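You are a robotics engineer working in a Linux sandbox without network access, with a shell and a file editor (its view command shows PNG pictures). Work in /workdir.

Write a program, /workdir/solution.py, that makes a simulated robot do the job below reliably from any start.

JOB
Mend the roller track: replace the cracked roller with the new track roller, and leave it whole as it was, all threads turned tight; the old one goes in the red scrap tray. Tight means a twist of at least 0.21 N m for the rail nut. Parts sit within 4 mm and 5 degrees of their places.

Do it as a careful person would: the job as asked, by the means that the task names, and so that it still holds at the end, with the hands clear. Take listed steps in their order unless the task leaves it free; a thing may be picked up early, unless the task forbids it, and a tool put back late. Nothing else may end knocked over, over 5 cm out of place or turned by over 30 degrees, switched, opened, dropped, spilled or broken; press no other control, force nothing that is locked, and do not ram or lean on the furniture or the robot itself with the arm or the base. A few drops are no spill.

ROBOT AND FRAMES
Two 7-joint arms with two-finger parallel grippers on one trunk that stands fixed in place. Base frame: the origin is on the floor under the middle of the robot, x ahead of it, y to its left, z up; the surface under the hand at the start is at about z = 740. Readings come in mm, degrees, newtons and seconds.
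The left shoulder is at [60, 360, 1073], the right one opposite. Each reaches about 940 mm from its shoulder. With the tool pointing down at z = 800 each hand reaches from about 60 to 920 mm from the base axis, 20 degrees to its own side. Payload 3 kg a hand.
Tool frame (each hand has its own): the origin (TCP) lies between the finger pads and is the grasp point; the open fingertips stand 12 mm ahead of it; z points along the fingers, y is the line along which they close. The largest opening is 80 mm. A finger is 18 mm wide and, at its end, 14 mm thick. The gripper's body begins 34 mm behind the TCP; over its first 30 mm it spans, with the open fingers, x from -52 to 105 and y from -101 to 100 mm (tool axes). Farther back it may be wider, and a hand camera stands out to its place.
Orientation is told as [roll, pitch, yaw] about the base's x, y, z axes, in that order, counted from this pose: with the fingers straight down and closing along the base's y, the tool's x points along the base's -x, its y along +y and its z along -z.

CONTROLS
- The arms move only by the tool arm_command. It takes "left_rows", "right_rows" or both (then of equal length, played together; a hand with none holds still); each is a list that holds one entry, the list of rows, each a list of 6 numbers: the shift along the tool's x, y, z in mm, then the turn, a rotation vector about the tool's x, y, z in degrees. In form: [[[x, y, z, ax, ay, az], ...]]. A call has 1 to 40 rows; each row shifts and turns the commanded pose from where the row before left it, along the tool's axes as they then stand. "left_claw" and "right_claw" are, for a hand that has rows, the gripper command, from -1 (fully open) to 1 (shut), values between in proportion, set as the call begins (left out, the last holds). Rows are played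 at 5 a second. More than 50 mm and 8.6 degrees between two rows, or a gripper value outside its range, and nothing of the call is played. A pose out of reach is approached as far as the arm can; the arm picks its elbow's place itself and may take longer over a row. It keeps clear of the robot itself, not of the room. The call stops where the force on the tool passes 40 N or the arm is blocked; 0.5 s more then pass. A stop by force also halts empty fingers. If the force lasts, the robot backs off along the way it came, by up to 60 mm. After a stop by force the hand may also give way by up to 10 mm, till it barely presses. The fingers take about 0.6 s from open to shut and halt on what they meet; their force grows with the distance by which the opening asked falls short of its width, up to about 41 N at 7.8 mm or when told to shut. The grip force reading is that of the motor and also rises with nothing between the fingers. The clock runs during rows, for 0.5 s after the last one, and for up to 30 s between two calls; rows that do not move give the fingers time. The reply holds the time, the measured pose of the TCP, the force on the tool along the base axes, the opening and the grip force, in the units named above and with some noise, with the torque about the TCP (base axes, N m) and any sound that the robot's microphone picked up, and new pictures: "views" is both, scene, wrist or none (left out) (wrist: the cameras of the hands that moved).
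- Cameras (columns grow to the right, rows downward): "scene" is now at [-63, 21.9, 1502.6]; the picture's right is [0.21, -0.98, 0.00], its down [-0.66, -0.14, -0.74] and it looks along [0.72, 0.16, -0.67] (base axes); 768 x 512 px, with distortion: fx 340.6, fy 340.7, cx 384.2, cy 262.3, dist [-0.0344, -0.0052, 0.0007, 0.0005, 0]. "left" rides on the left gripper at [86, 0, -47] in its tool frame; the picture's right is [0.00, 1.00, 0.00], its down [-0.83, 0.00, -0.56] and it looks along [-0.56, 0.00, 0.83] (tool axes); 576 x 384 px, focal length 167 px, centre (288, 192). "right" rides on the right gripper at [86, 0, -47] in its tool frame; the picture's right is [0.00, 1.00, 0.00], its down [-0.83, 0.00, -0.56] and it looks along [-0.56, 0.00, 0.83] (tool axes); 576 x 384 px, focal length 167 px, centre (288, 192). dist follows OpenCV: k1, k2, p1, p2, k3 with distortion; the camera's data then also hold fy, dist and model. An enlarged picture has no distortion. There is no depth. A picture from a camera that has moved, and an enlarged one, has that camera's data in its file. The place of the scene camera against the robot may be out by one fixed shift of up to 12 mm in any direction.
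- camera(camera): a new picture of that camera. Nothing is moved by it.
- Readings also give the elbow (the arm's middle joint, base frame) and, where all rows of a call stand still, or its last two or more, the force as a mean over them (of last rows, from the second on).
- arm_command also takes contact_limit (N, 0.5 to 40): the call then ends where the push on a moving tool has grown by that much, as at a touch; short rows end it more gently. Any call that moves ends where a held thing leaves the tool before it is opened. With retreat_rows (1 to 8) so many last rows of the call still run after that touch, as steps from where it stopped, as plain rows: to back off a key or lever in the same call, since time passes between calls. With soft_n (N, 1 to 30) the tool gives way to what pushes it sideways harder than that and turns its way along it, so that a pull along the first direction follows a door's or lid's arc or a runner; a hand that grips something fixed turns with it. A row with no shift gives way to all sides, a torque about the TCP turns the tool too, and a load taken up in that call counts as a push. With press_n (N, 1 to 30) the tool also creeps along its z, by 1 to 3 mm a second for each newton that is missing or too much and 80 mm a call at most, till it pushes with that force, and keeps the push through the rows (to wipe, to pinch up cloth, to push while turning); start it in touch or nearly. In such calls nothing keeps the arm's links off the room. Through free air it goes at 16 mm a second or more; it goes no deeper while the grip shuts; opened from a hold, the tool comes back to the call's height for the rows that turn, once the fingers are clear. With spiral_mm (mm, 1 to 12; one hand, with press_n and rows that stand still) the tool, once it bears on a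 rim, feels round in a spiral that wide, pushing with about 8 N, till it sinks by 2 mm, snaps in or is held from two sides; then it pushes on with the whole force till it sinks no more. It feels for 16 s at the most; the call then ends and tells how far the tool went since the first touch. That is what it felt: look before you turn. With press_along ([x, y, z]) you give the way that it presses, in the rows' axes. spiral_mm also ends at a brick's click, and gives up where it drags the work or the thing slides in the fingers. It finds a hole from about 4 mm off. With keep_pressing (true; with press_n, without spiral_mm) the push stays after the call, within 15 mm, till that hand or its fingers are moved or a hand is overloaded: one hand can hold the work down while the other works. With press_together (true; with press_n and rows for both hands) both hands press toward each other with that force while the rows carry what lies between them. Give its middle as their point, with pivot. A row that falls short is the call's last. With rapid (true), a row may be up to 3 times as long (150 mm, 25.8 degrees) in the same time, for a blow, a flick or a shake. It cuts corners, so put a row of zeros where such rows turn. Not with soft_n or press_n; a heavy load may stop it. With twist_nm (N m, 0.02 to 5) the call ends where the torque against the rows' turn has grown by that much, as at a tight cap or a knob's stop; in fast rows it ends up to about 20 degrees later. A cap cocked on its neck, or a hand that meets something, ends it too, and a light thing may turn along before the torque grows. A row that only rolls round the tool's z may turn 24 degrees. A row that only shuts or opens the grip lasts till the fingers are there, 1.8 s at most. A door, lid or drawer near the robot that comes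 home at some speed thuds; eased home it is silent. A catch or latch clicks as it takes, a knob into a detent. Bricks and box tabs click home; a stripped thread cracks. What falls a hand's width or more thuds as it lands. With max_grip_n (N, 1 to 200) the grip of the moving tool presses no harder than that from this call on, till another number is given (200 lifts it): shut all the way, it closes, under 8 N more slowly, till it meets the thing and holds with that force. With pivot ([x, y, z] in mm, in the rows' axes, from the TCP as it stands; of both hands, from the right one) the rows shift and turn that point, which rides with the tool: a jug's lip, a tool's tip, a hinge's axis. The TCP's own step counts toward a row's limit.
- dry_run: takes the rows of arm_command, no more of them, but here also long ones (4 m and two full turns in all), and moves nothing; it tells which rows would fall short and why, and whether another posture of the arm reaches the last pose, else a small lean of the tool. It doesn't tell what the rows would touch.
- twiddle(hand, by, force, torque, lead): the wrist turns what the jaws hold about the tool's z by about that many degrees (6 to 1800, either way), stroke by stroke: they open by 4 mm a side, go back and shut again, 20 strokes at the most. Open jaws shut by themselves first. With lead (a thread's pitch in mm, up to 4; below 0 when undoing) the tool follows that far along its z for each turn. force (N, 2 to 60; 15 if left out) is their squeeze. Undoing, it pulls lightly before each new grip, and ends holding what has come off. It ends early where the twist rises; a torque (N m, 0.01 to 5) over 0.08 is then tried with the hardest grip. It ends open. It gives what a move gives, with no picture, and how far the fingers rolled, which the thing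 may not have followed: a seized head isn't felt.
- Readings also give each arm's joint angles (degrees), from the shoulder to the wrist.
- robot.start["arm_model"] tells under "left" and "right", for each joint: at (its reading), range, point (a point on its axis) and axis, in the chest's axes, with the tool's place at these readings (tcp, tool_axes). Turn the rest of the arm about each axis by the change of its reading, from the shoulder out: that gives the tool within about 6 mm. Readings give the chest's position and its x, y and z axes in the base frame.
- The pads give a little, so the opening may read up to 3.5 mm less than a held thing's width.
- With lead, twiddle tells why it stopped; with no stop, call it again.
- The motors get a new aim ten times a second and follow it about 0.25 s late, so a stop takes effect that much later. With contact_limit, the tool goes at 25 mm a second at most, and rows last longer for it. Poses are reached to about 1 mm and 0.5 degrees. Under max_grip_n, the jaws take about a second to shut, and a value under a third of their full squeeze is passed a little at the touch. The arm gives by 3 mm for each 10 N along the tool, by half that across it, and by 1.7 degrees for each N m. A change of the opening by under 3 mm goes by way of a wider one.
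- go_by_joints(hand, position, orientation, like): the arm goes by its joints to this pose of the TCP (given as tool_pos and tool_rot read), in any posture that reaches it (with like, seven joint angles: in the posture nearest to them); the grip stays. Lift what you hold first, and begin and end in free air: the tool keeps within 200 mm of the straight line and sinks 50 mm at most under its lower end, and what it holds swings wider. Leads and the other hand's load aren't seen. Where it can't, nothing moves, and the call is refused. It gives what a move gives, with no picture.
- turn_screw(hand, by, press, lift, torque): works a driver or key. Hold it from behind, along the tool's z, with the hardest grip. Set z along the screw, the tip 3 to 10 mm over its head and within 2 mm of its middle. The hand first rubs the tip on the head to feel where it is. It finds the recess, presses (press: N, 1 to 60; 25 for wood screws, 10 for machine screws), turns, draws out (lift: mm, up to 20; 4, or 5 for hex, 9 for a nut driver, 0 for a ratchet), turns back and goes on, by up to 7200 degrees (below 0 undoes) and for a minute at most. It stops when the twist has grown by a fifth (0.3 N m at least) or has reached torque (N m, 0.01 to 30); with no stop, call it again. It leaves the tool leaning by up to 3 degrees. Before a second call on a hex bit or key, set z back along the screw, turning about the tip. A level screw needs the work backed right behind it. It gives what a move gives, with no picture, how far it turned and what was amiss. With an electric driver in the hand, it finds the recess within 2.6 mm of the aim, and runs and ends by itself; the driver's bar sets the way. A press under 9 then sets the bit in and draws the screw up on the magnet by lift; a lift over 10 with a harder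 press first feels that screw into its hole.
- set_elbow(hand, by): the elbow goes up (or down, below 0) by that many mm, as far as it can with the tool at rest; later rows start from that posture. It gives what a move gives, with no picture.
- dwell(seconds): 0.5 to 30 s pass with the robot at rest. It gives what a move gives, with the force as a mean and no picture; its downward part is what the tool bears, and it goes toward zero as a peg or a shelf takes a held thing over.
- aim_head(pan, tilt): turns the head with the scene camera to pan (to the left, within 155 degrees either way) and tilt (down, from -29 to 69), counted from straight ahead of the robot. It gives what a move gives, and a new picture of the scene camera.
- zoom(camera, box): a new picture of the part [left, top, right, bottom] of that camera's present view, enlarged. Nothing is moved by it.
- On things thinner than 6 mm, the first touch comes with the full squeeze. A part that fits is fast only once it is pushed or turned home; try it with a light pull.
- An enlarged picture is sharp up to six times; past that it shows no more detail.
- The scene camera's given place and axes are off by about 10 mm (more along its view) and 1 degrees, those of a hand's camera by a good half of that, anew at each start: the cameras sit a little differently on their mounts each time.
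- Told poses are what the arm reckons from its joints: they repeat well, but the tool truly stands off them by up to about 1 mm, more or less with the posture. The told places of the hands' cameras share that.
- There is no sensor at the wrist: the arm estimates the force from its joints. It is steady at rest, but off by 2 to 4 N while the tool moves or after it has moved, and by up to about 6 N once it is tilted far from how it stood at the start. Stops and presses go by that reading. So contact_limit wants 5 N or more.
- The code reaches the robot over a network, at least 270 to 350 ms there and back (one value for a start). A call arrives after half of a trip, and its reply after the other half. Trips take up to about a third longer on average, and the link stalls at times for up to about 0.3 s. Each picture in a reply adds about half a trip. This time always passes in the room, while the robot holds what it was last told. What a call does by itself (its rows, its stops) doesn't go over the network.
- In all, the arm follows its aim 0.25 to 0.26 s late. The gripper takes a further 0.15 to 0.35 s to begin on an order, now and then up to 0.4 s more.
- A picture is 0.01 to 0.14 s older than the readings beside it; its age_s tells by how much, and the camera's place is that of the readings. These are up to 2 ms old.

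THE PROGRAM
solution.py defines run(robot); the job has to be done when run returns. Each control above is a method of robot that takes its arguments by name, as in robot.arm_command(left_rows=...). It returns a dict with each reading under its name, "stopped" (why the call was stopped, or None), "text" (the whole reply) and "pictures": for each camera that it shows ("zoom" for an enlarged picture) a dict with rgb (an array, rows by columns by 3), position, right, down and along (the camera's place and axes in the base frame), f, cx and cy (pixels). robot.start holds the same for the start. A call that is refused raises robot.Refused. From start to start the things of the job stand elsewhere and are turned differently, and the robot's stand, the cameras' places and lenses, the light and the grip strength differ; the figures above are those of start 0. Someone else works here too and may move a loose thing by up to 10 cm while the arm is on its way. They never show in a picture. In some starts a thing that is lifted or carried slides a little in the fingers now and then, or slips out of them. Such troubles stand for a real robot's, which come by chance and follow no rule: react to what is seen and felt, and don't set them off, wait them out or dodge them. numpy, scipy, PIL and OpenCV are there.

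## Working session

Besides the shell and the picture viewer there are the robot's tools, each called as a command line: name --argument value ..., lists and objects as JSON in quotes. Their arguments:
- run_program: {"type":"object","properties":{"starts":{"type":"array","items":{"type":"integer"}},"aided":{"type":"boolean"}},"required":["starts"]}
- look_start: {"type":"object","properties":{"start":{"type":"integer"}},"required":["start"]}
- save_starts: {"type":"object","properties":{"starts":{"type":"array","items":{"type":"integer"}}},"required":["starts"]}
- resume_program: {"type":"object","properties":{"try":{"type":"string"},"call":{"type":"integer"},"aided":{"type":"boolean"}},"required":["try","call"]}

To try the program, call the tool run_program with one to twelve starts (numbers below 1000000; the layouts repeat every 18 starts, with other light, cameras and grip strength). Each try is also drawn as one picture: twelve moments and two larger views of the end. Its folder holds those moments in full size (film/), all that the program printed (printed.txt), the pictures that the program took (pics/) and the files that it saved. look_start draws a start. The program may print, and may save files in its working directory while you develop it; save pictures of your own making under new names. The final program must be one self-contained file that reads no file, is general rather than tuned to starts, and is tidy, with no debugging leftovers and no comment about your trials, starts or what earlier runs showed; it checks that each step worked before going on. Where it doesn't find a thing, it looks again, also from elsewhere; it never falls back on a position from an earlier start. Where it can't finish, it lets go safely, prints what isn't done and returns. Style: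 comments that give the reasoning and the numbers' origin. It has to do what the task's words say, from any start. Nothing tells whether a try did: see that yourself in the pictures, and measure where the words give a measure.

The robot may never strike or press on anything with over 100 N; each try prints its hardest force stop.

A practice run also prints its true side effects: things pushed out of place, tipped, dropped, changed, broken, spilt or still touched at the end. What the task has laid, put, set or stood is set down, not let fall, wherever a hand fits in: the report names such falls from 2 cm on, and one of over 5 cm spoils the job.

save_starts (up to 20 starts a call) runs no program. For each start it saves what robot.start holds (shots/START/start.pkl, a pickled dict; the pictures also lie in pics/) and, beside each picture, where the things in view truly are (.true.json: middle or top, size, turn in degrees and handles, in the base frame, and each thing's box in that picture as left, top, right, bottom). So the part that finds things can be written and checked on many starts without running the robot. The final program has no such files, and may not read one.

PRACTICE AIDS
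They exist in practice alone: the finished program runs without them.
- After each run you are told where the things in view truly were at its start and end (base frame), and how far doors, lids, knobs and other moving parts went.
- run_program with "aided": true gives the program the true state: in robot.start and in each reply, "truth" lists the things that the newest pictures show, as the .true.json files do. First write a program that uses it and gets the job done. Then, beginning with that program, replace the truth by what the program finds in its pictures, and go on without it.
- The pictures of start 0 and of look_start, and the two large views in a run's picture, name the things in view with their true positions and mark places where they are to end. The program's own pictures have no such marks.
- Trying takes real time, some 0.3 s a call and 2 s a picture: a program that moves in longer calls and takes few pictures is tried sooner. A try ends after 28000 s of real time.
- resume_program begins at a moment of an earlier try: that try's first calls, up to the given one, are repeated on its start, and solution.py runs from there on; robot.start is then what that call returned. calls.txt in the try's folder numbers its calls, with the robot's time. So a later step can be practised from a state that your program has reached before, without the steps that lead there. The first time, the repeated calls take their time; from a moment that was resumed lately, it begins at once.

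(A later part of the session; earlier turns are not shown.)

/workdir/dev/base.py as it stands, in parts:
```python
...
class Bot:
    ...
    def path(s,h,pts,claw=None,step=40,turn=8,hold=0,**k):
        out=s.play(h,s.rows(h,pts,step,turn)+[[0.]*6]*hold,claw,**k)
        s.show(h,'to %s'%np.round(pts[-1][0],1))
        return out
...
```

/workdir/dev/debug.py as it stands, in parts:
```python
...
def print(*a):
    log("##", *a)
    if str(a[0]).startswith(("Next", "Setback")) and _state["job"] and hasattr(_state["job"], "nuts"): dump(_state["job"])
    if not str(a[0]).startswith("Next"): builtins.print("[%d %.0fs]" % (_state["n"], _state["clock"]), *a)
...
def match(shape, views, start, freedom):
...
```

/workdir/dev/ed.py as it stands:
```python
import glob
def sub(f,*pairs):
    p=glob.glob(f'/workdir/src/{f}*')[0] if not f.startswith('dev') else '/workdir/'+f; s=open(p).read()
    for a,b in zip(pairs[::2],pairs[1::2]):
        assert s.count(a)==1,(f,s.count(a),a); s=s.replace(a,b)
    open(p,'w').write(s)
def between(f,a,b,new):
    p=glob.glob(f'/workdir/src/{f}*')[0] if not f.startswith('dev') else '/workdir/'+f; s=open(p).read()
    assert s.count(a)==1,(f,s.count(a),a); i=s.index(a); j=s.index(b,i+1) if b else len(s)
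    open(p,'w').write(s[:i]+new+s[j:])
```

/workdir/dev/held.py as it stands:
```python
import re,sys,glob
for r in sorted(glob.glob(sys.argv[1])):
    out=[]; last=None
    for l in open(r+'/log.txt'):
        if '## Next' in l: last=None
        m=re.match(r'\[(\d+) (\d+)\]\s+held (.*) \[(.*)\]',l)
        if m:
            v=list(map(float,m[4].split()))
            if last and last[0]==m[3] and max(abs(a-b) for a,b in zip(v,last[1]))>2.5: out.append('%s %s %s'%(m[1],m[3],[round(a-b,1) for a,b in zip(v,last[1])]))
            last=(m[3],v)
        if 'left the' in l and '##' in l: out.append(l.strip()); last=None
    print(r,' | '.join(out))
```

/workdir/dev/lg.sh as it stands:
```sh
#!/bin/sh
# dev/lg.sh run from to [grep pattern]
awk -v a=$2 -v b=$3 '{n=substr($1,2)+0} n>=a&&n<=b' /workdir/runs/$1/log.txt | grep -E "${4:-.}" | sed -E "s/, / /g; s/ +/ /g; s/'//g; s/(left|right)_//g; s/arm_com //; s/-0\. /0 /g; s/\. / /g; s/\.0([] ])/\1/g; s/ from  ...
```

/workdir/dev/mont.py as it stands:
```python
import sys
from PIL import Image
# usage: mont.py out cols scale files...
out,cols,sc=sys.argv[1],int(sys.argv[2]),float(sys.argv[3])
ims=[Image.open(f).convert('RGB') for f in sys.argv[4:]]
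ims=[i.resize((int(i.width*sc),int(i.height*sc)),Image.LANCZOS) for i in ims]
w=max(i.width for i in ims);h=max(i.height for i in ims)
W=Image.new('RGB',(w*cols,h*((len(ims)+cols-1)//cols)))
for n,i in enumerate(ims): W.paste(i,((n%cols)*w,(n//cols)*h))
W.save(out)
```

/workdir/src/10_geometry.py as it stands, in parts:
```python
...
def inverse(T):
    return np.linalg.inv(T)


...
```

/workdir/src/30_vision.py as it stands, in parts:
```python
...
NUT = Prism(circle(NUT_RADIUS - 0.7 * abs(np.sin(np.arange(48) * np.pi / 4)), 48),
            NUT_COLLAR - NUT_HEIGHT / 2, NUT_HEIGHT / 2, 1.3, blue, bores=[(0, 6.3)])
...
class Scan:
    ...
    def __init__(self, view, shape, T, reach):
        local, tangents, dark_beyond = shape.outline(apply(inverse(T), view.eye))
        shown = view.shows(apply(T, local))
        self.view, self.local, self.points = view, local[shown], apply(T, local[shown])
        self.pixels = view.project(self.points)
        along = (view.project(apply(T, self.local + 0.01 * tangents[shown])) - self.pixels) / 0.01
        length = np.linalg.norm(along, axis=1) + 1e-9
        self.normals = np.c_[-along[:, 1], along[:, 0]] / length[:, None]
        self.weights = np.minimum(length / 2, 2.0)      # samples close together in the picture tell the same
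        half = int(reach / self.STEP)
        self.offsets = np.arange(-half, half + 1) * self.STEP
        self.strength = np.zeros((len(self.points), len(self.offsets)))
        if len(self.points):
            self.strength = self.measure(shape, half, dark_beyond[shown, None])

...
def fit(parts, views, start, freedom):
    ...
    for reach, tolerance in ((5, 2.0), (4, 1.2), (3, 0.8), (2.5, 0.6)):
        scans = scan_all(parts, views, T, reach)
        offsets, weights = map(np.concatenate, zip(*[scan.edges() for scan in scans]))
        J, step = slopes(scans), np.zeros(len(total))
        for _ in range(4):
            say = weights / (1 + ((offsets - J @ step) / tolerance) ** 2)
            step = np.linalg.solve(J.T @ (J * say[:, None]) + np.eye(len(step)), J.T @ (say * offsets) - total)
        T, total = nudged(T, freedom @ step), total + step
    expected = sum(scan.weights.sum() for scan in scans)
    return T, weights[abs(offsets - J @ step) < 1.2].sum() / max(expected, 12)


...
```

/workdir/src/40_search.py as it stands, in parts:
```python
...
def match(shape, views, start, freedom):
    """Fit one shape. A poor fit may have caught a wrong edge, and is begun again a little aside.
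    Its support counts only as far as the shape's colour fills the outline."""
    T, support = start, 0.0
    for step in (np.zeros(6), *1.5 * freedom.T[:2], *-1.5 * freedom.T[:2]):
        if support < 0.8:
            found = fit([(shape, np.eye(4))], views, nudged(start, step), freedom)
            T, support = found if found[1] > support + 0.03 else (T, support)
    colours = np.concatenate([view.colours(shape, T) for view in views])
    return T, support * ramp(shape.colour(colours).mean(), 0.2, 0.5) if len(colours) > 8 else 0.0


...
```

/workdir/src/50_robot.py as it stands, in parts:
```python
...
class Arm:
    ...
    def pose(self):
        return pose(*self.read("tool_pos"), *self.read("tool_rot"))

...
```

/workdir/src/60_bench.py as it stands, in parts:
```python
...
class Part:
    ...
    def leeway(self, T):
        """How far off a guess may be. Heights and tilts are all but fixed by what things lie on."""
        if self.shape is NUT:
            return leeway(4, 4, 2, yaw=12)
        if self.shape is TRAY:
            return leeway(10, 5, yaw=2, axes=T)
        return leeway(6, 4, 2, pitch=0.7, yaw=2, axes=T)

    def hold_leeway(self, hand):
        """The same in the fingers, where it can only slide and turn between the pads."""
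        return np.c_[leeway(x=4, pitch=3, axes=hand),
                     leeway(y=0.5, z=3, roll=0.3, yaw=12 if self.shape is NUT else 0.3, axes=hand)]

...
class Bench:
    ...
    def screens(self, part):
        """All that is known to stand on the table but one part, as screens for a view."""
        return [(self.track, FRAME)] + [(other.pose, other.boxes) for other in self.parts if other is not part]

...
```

```bash
cd /workdir && r=runs/022_start35; python3 dev/mont.py dev/m0.png 2 1.2 $r/v201_left.png $r/v209_left.png $r/v219_left.png $(ls $r/v2[23]*_left.png | tail -5 | head -3)
```

```text
(no output)
```

View /workdir/dev/m0.png

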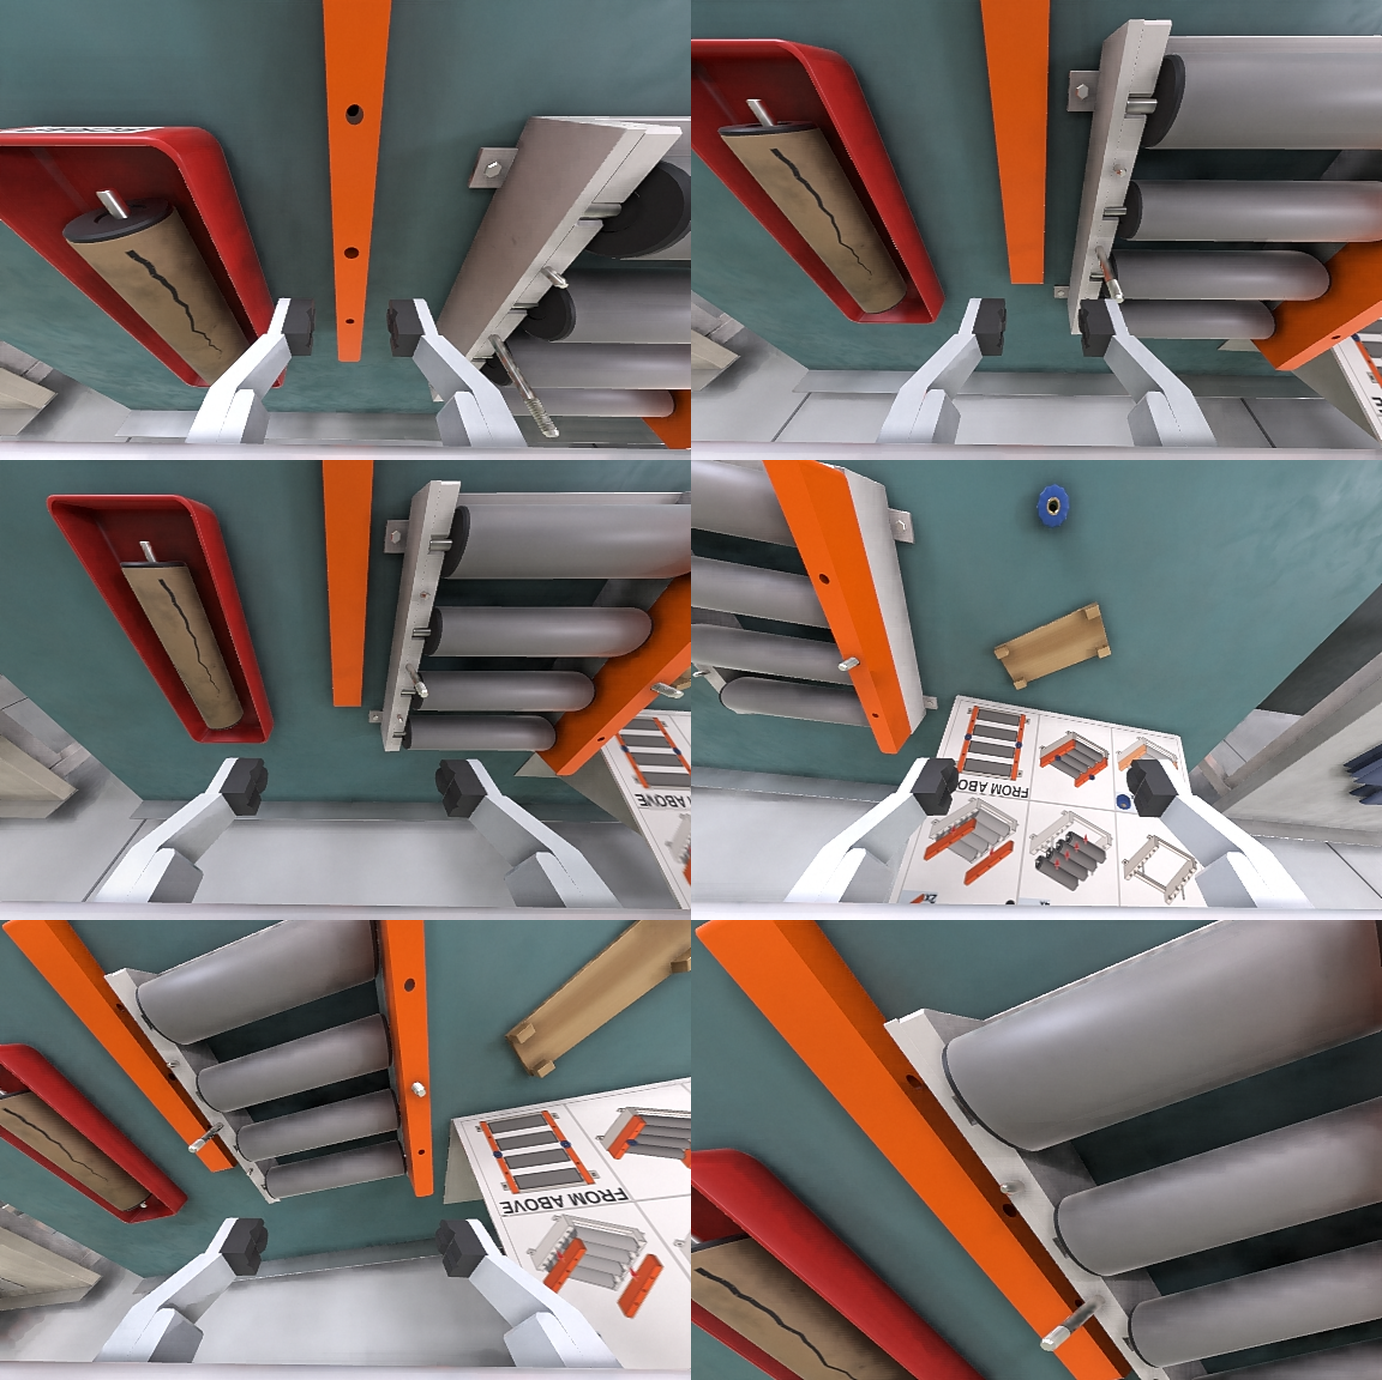

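```bash
cd /workdir
W=200 dev/lg.sh 022_start30 205 211; grep "right rail" runs/022_start30/log.txt | head -3; cat dev/reg.py dev/tv.py
```

```text
[205 562] l {rows: 3 claw: 0.15} [740.4 314.9 881] [0.1 -0.1 -0.7] [1.2 -2 -0.7] 33.9 0 tz 0.04 j7 8.1 
[206 562] match guide rail [v206_left] 0.99 [739.1 314.8 810.5 0.1 0.2 -0.5] TRUE [739 315 810] yaw -91 tilt 0
[206 562] ## Next: fit the right rail.
[207 568] l {rows: 26 claw: 0.15} [686.4 -33.7 830.6] [0.2 0 -0.3] [1.8 -0.2 -1.1] 33.9 0 tz -0.14 j7 37.6 
[208 568] match guide rail [v208_left] 1.00 [687.7 -33.9 760.5 0 0.1 0.2] TRUE [688 -34 760] yaw -90 tilt 0
[209 570] l {rows: 2} [687 -34 816.9] [-0.2 -0.1 0.1] [0.1 -0.1 -1.9] 33.9 0.1 tz 0.04 j7 37.8 
[210 573] l {rows: 12 cl: 9.0} [687.3 -33.8 770.3] [-0.2 0 0.1] [0.4 -1.2 0.5] 33.9 0 tz 0.05 j7 37.9 
[211 575] l {rows: 4 max_grip_n: 200 claw: 1.0} [687.3 -33.8 770.3] [-0.1 -0.2 0.1] [0.3 -0.9 -1.1] 21.9 43.7 tz 0.05 j7 38 
[28 57] part right rail [740.1  84.9 810.    0.    0.    0.1] [687. -34. 760.   0.   0.   0.]
[107 331] ## Next: take off the right rail.
[114 346]    held right rail [ -0.5 -11.1  -0.3]
"""replay logged matches: python3 dev/reg.py 'runs/018*' [name filter]"""
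exec(open('/workdir/dev/tv.py').read())
import re,collections
from multiprocessing import Pool
SH={"rail nut":NUT,"guide rail":RAIL,"track roller":ROLLER,"cracked roller":CRACKED_ROLLER,"red scrap tray":TRAY}
def cases(d):
    L=open(d+'/log.txt').read().split('\n')
    for i,l in enumerate(L):
        m=re.search(r"match (.*?) (\[.*?\]) ([\d.]+) \[(.*?)\] from \[(.*?)\] ?(TRUE (\[.*?\]) yaw (\S+) tilt (\S+))?",l)
        if m and (len(sys.argv)<3 or sys.argv[2] in m[1]):
            yield d[5:],m[1],eval(m[2]),float(m[3]),pose(*map(float,m[5].split())),eval(m[7]) if m[7] else None,' held ' in L[i+1]
def do(c):
    cv2.setNumThreads(1)
    r,name,tags,s0,start,true,held=c; sh=SH[name]; V=[lv(r,int(t[1:4])) for t in tags]; p=Part('',sh)
    F=p.hold_leeway(V[0].screens[0 if 'left' in tags[0] else 1][0]) if held else p.leeway(start)
    T,s=match(sh,V,start,F)
    e=None if true is None else T[:3,3]-true
    if true is not None and np.linalg.norm(start[:3,3]-true)>25 and np.linalg.norm(e)>12: kind='false'
    else: kind='held' if held else tags[0][5:]
    if kind in('false','scene') and V[0].f<400 and 'scene' in tags[0]: kind+='-wide'
    return name,kind,r,tags[0],s0,s,e
if __name__=='__main__':
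    C=[c for d in sorted(glob.glob(sys.argv[1])) for c in cases(d)]
    G=collections.defaultdict(list)
    for x in Pool(8).map(do,C): G[x[:2]].append(x[2:])
    for k,v in sorted(G.items()):
        s=np.array([x[3] for x in v]); E=[(np.linalg.norm(x[4]),x) for x in v if x[4] is not None]; w=v[s.argmax() if 'false' in k[1] else s.argmin()]
        print(*k,len(v),'old %.2f..%.2f new %.2f..%.2f'%(min(x[2] for x in v),max(x[2] for x in v),s.min(),s.max()),w[0][:3]+w[0][9:],w[1][:4],end=' ')
        if E and 'false' not in k[1]: b=max(E,key=lambda x:x[0])[1]; print('err med %.1f max'%np.median([x[0] for x in E]),b[4].round(1),b[0],b[1][:4],end='')
        print()
import glob,pickle,sys,time
for f in sorted(glob.glob('/workdir/src/[1-9]*.py')): exec(open(f).read())
np.set_printoptions(precision=2,suppress=True,linewidth=170)
def load(f,mount=np.eye(4)):
    d=pickle.load(open(f,'rb')); v=View(d['pic'],mount); v.d=d; return v
def draw(v,items,sc=2):
    im=cv2.resize(np.uint8(v.rgb),None,fx=sc,fy=sc,interpolation=cv2.INTER_CUBIC)
    for sh,T in items:
        s=Scan(v,sh,T,2.5); o,w=s.edges()
        for p,a,b in zip(s.pixels,o,w):
            q=np.rint((p+.5)*sc-.5).astype(int); im[q[1],q[0]]=(0,255,0) if b>0 and abs(a)<1.2 else (255,0,255)
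    return im[...,::-1]
def lv(run,n):
    f=glob.glob(f'/workdir/runs/{run}/v{n:03d}_*.pkl')[0]; d=pickle.load(open(f,'rb')); d['pic']['rgb']=cv2.imread(f[:-3]+'png')[...,::-1]
    v=View(d['pic'],d['mount'],d['gains'],d['grippers']); v.d=d; return v
def wire(im,v,T,lo,hi,sc,col=(0,255,255)):
    c=grid(*zip(lo,hi)); p=np.rint((v.project(apply(T,c))+.5)*sc-.5).astype(int)
    for i in range(8):
        for j in range(i):
            if (c[i]!=c[j]).sum()==1: cv2.line(im,tuple(map(int,p[i])),tuple(map(int,p[j])),col,1)
```

```bash
cd /workdir && cat > /tmp/e.py <<'EOF'
import sys; sys.path.insert(0,'/workdir/dev')
from ed import *
sub('30','''        half = int(reach / self.STEP)
''','''        self.crosswise = abs(tangents[shown, 0]) < 0.9 * np.linalg.norm(tangents[shown], axis=1)
        half = int(reach / self.STEP)
''','''    expected = sum(scan.weights.sum() for scan in scans)
    return T, weights[abs(offsets - J @ step) < 1.2].sum() / max(expected, 12)
''','''    found = weights * (abs(offsets - J @ step) < 1.2)
    expected = np.concatenate([scan.weights for scan in scans])
    crosswise = np.concatenate([scan.crosswise for scan in scans])
    # Only the few edges that run across a bar tell its place along itself, so they get half the say.
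    return T, np.mean([found[these].sum() / max(expected[these].sum(), 12) for these in (crosswise, ...)])
''')
sub('40','''    for step in (np.zeros(6), *1.5 * freedom.T[:2], *-1.5 * freedom.T[:2]):''','''    for step in (np.zeros(6), *2 * freedom.T[:3], *-2 * freedom.T[:3]):''')
sub('60','''        return np.c_[leeway(x=4, pitch=3, axes=hand),
                     leeway(y=0.5, z=3, roll=0.3, yaw=12 if self.shape is NUT else 0.3, axes=hand)]''',
'''        slide, spin = (3, 12) if self.shape is NUT else (12, 0.3)
        return np.c_[leeway(x=slide, z=4, pitch=3, axes=hand), leeway(y=0.5, roll=0.3, yaw=spin, axes=hand)]''')
sub('dev/reg.py','''    T,s=match(sh,V,start,F)
''','''    H=V[0].screens[0 if 'left' in tags[0] else 1][0]
    T,s=match(sh,V,H@pose(**eval(sys.argv[3]))@inverse(H)@start if held and len(sys.argv)>3 else start,F)
''','''    G=coll''','''    if len(sys.argv)>3: C=[c for c in C if c[-1]]
    G=coll''', "'old %.2f..%.2f new %.2f..%.2f'%(min(x[2] for x in v),max(x[2] for x in v),s.min(),s.max())", "'%.2f %.2f %.2f %.2f'%tuple(np.percentile(s,[0,10,50,100]))",
"print('err med %.1f max'%np.median([x[0] for x in E])", "print('err %.1f, %d>3, max'%(np.median([x[0] for x in E]),sum(x[0]>3 for x in E))")
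EOF
python3 /tmp/e.py; nproc; time python3 dev/reg.py 'runs/022*'
```

```text
2
cracked roller held 37 0.63 0.68 0.86 0.99 02224 v134 err 0.9, 1>3, max [-2.8  0.7  1. ] 022_start20 v153
cracked roller left 10 0.88 0.91 0.92 0.94 02221 v136 err 0.6, 0>3, max [-0.3  1.2 -0.1] 022_start30 v124
cracked roller right 18 0.81 0.91 0.99 1.00 02225 v140 err 1.4, 0>3, max [-1.3  0.5  2. ] 022_start34 v158
guide rail false 36 0.09 0.19 0.36 0.56 02223 v130 
guide rail false-wide 4 0.25 0.26 0.33 0.81 02223 v121 
guide rail held 97 0.48 0.73 0.85 1.00 02230 v216 err 0.7, 0>3, max [ 0.  -1.2 -1. ] 022_start25 v191
guide rail left 62 0.45 0.95 1.00 1.00 02235 v236 err 1.0, 3>3, max [-11.6   8.3   6.3] 022_start35 v233
guide rail scene 4 0.00 0.08 0.28 0.31 02223 v122 err 13.4, 4>3, max [-17.7  -6.6   7.9] 022_start35 v226
guide rail scene-wide 3 0.36 0.36 0.36 0.37 02235 v224 err 11.8, 3>3, max [-20.    9.6   8.4] 022_start35 v224
rail nut false 1 0.00 0.00 0.00 0.00 02220 v301 
rail nut held 72 0.49 0.59 0.67 0.80 02226 v232 err 1.5, 0>3, max [-2.4  1.1  1.2] 022_start34 v227
rail nut left 90 0.67 0.82 0.89 0.98 02220 v303 err 0.8, 0>3, max [-1.3  0.6  1.3] 022_start34 v238
red scrap tray scene 23 0.18 0.63 0.84 0.89 02223 v027 err 2.0, 2>3, max [5.5 0.2 0. ] 022_start20 v150
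red scrap tray scene-wide 14 0.11 0.33 0.88 0.95 02230 v025 
track roller false 26 0.21 0.30 0.44 0.56 02223 v023 
track roller false-wide 60 0.25 0.38 0.53 0.70 02221 v021 
track roller held 27 0.70 0.84 0.93 0.99 02225 v167 err 0.7, 0>3, max [ 1.1 -0.5 -0.1] 022_start24 v175
track roller left 20 0.88 0.91 0.94 1.00 02234 v182 err 0.8, 1>3, max [-2.7  0.3  2. ] 022_start21 v028
track roller scene 11 0.87 0.90 0.95 0.99 02222 v022 err 1.0, 1>3, max [-3.7 -1.2  1.8] 022_start34 v022
track roller scene-wide 11 0.74 0.83 0.90 0.99 02220 v021 err 5.0, 7>3, max [ 5.8  3.  -6.3] 022_start32 v021
real	0m45.022s
user	1m24.574s
sys	0m0.818s
```

```bash
cd /workdir && for a in "dict(x=30)" "dict(x=-30)" "dict(z=15)" "dict(pitch=10,z=5)"; do echo $a; python3 dev/reg.py 'runs/022_start2*' "ro" "$a";  python3 dev/reg.py 'runs/022_start2*' "guide" "$a"; done; grep -h "tray \[" runs/022*/log.txt | grep match | awk '{print $1,$7,$8,$9,$10,$11,$12}' | tr '\n' ';'
```

```text
dict(x=30)
cracked roller held 17 0.63 0.67 0.90 0.96 02224 v134 err 0.9, 0>3, max [-1.3  1.2  1.5] 022_start26 v154
track roller held 12 0.71 0.80 0.89 0.98 02225 v167 err 0.7, 0>3, max [ 1.1 -0.5 -0.1] 022_start24 v175
guide rail held 49 0.43 0.62 0.90 1.00 02220 v096 err 0.6, 3>3, max [30.  -0.4  0.3] 022_start20 v197
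dict(x=-30)
cracked roller held 17 0.63 0.66 0.89 0.96 02226 v147 err 0.9, 0>3, max [-1.3  1.2  1.5] 022_start26 v154
track roller held 12 0.71 0.78 0.89 0.98 02225 v167 err 0.7, 0>3, max [ 1.1 -0.5 -0.1] 022_start24 v175
guide rail held 49 0.52 0.72 0.90 1.00 02226 v219 err 0.6, 0>3, max [ 0.1 -1.2 -1. ] 022_start25 v191
dict(z=15)
cracked roller held 17 0.63 0.68 0.89 0.96 02224 v134 err 0.9, 2>3, max [-11.4   1.2  10.9] 022_start20 v153
track roller held 12 0.70 0.80 0.89 0.98 02225 v167 err 0.8, 0>3, max [-0.7 -0.8  1.4] 022_start26 v170
guide rail held 49 0.57 0.71 0.91 1.00 02226 v219 err 0.6, 0>3, max [ 0.1 -1.2 -1. ] 022_start25 v191
dict(pitch=10,z=5)
cracked roller held 17 0.61 0.66 0.88 0.96 02226 v147 err 0.9, 1>3, max [-3.2  0.5  1.2] 022_start20 v153
track roller held 12 0.71 0.79 0.89 0.98 02225 v167 err 0.7, 0>3, max [ 1.1 -0.5 -0.1] 022_start24 v175
guide rail held 49 0.49 0.73 0.90 1.00 02226 v098 err 0.6, 1>3, max [ 2.3 -0.4  3.6] 022_start26 v098
[25 ['v025_scene'] 0.79 [ 791.7 -219.2 760.;[26 ['v026_scene'] 0.81 [ 790.7 -219.9 760.;[148 ['v148_scene'] 0.93 [ 791.1 -219.7 760.;[25 ['v025_scene'] 0.91 [ 692. -170.9 760.;[26 ['v026_scene'] 0.88 [ 690.5 -170.3 760.;[150 ['v150_scene'] 0.70 [ 695.6 -169.9 760.;[30 ['v030_scene'] 0.94 [ 692.1 -219.4 760.;[31 ['v031_scene'] 0.89 [ 690.4 -219.3 760.;[25 ['v025_scene'] 0.97 [ 691.3 -270.9 760.;[26 ['v026_scene'] 0.89 [ 689.7 -270.4 760.;[25 ['v025_scene'] 0.89 [ 742. -220.9 760.;[25 ['v025_scene'] 0.35 [ 862.6 -219.2 760.;[26 ['v026_scene'] 0.89 [ 740.9 -220.1 760.;[27 ['v027_scene'] 0.36 [ 829.2 -220. 760.;[25 ['v025_scene'] 0.95 [ 692.4 -220.8 760.;[26 ['v026_scene'] 0.88 [ 690.8 -219.7 760.;[153 ['v153_scene'] 0.91 [ 691.1 -219.6 760.;[25 ['v025_scene'] 0.91 [ 693.2 -271.2 760.;[26 ['v026_scene'] 0.90 [ 691.1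 -269.9 760.;[149 ['v149_scene'] 0.86 [ 691.6 -270.6 760.;[25 ['v025_scene'] 0.92 [ 742.7 -170.1 760.;[26 ['v026_scene'] 0.91 [ 741. -169.4 760.;[151 ['v151_scene'] 0.91 [ 741.7 -169. 760.;[25 ['v025_scene'] 0.88 [ 743.2 -170.4 760.;[25 ['v025_scene'] 0.32 [ 870.2 -170.5 760.;[26 ['v026_scene'] 0.89 [ 741.3 -169.7 760.;[27 ['v027_scene'] 0.39 [ 840.2 -169.5 760.;[152 ['v152_scene'] 0.89 [ 741.6 -169.4 760.;[25 ['v025_scene'] 0.97 [ 742.9 -169.2 760.;[26 ['v026_scene'] 0.92 [ 741.3 -169. 760.;[149 ['v149_scene'] 0.88 [ 741.8 -168.6 760.;[25 ['v025_scene'] 0.94 [ 742.5 -168.5 760.;[26 ['v026_scene'] 0.85 [ 741.3 -169.4 760.;[148 ['v148_scene'] 0.90 [ 741.8 -168.9 760.;[25 ['v025_scene'] 0.89 [ 641.6 -218.7 760.;[26 ['v026_scene'] 0.90 [ 640.4 -219.4 760.;[149 ['v149_scene'] 0.82 [ 644.7 -219.4 760.;
```

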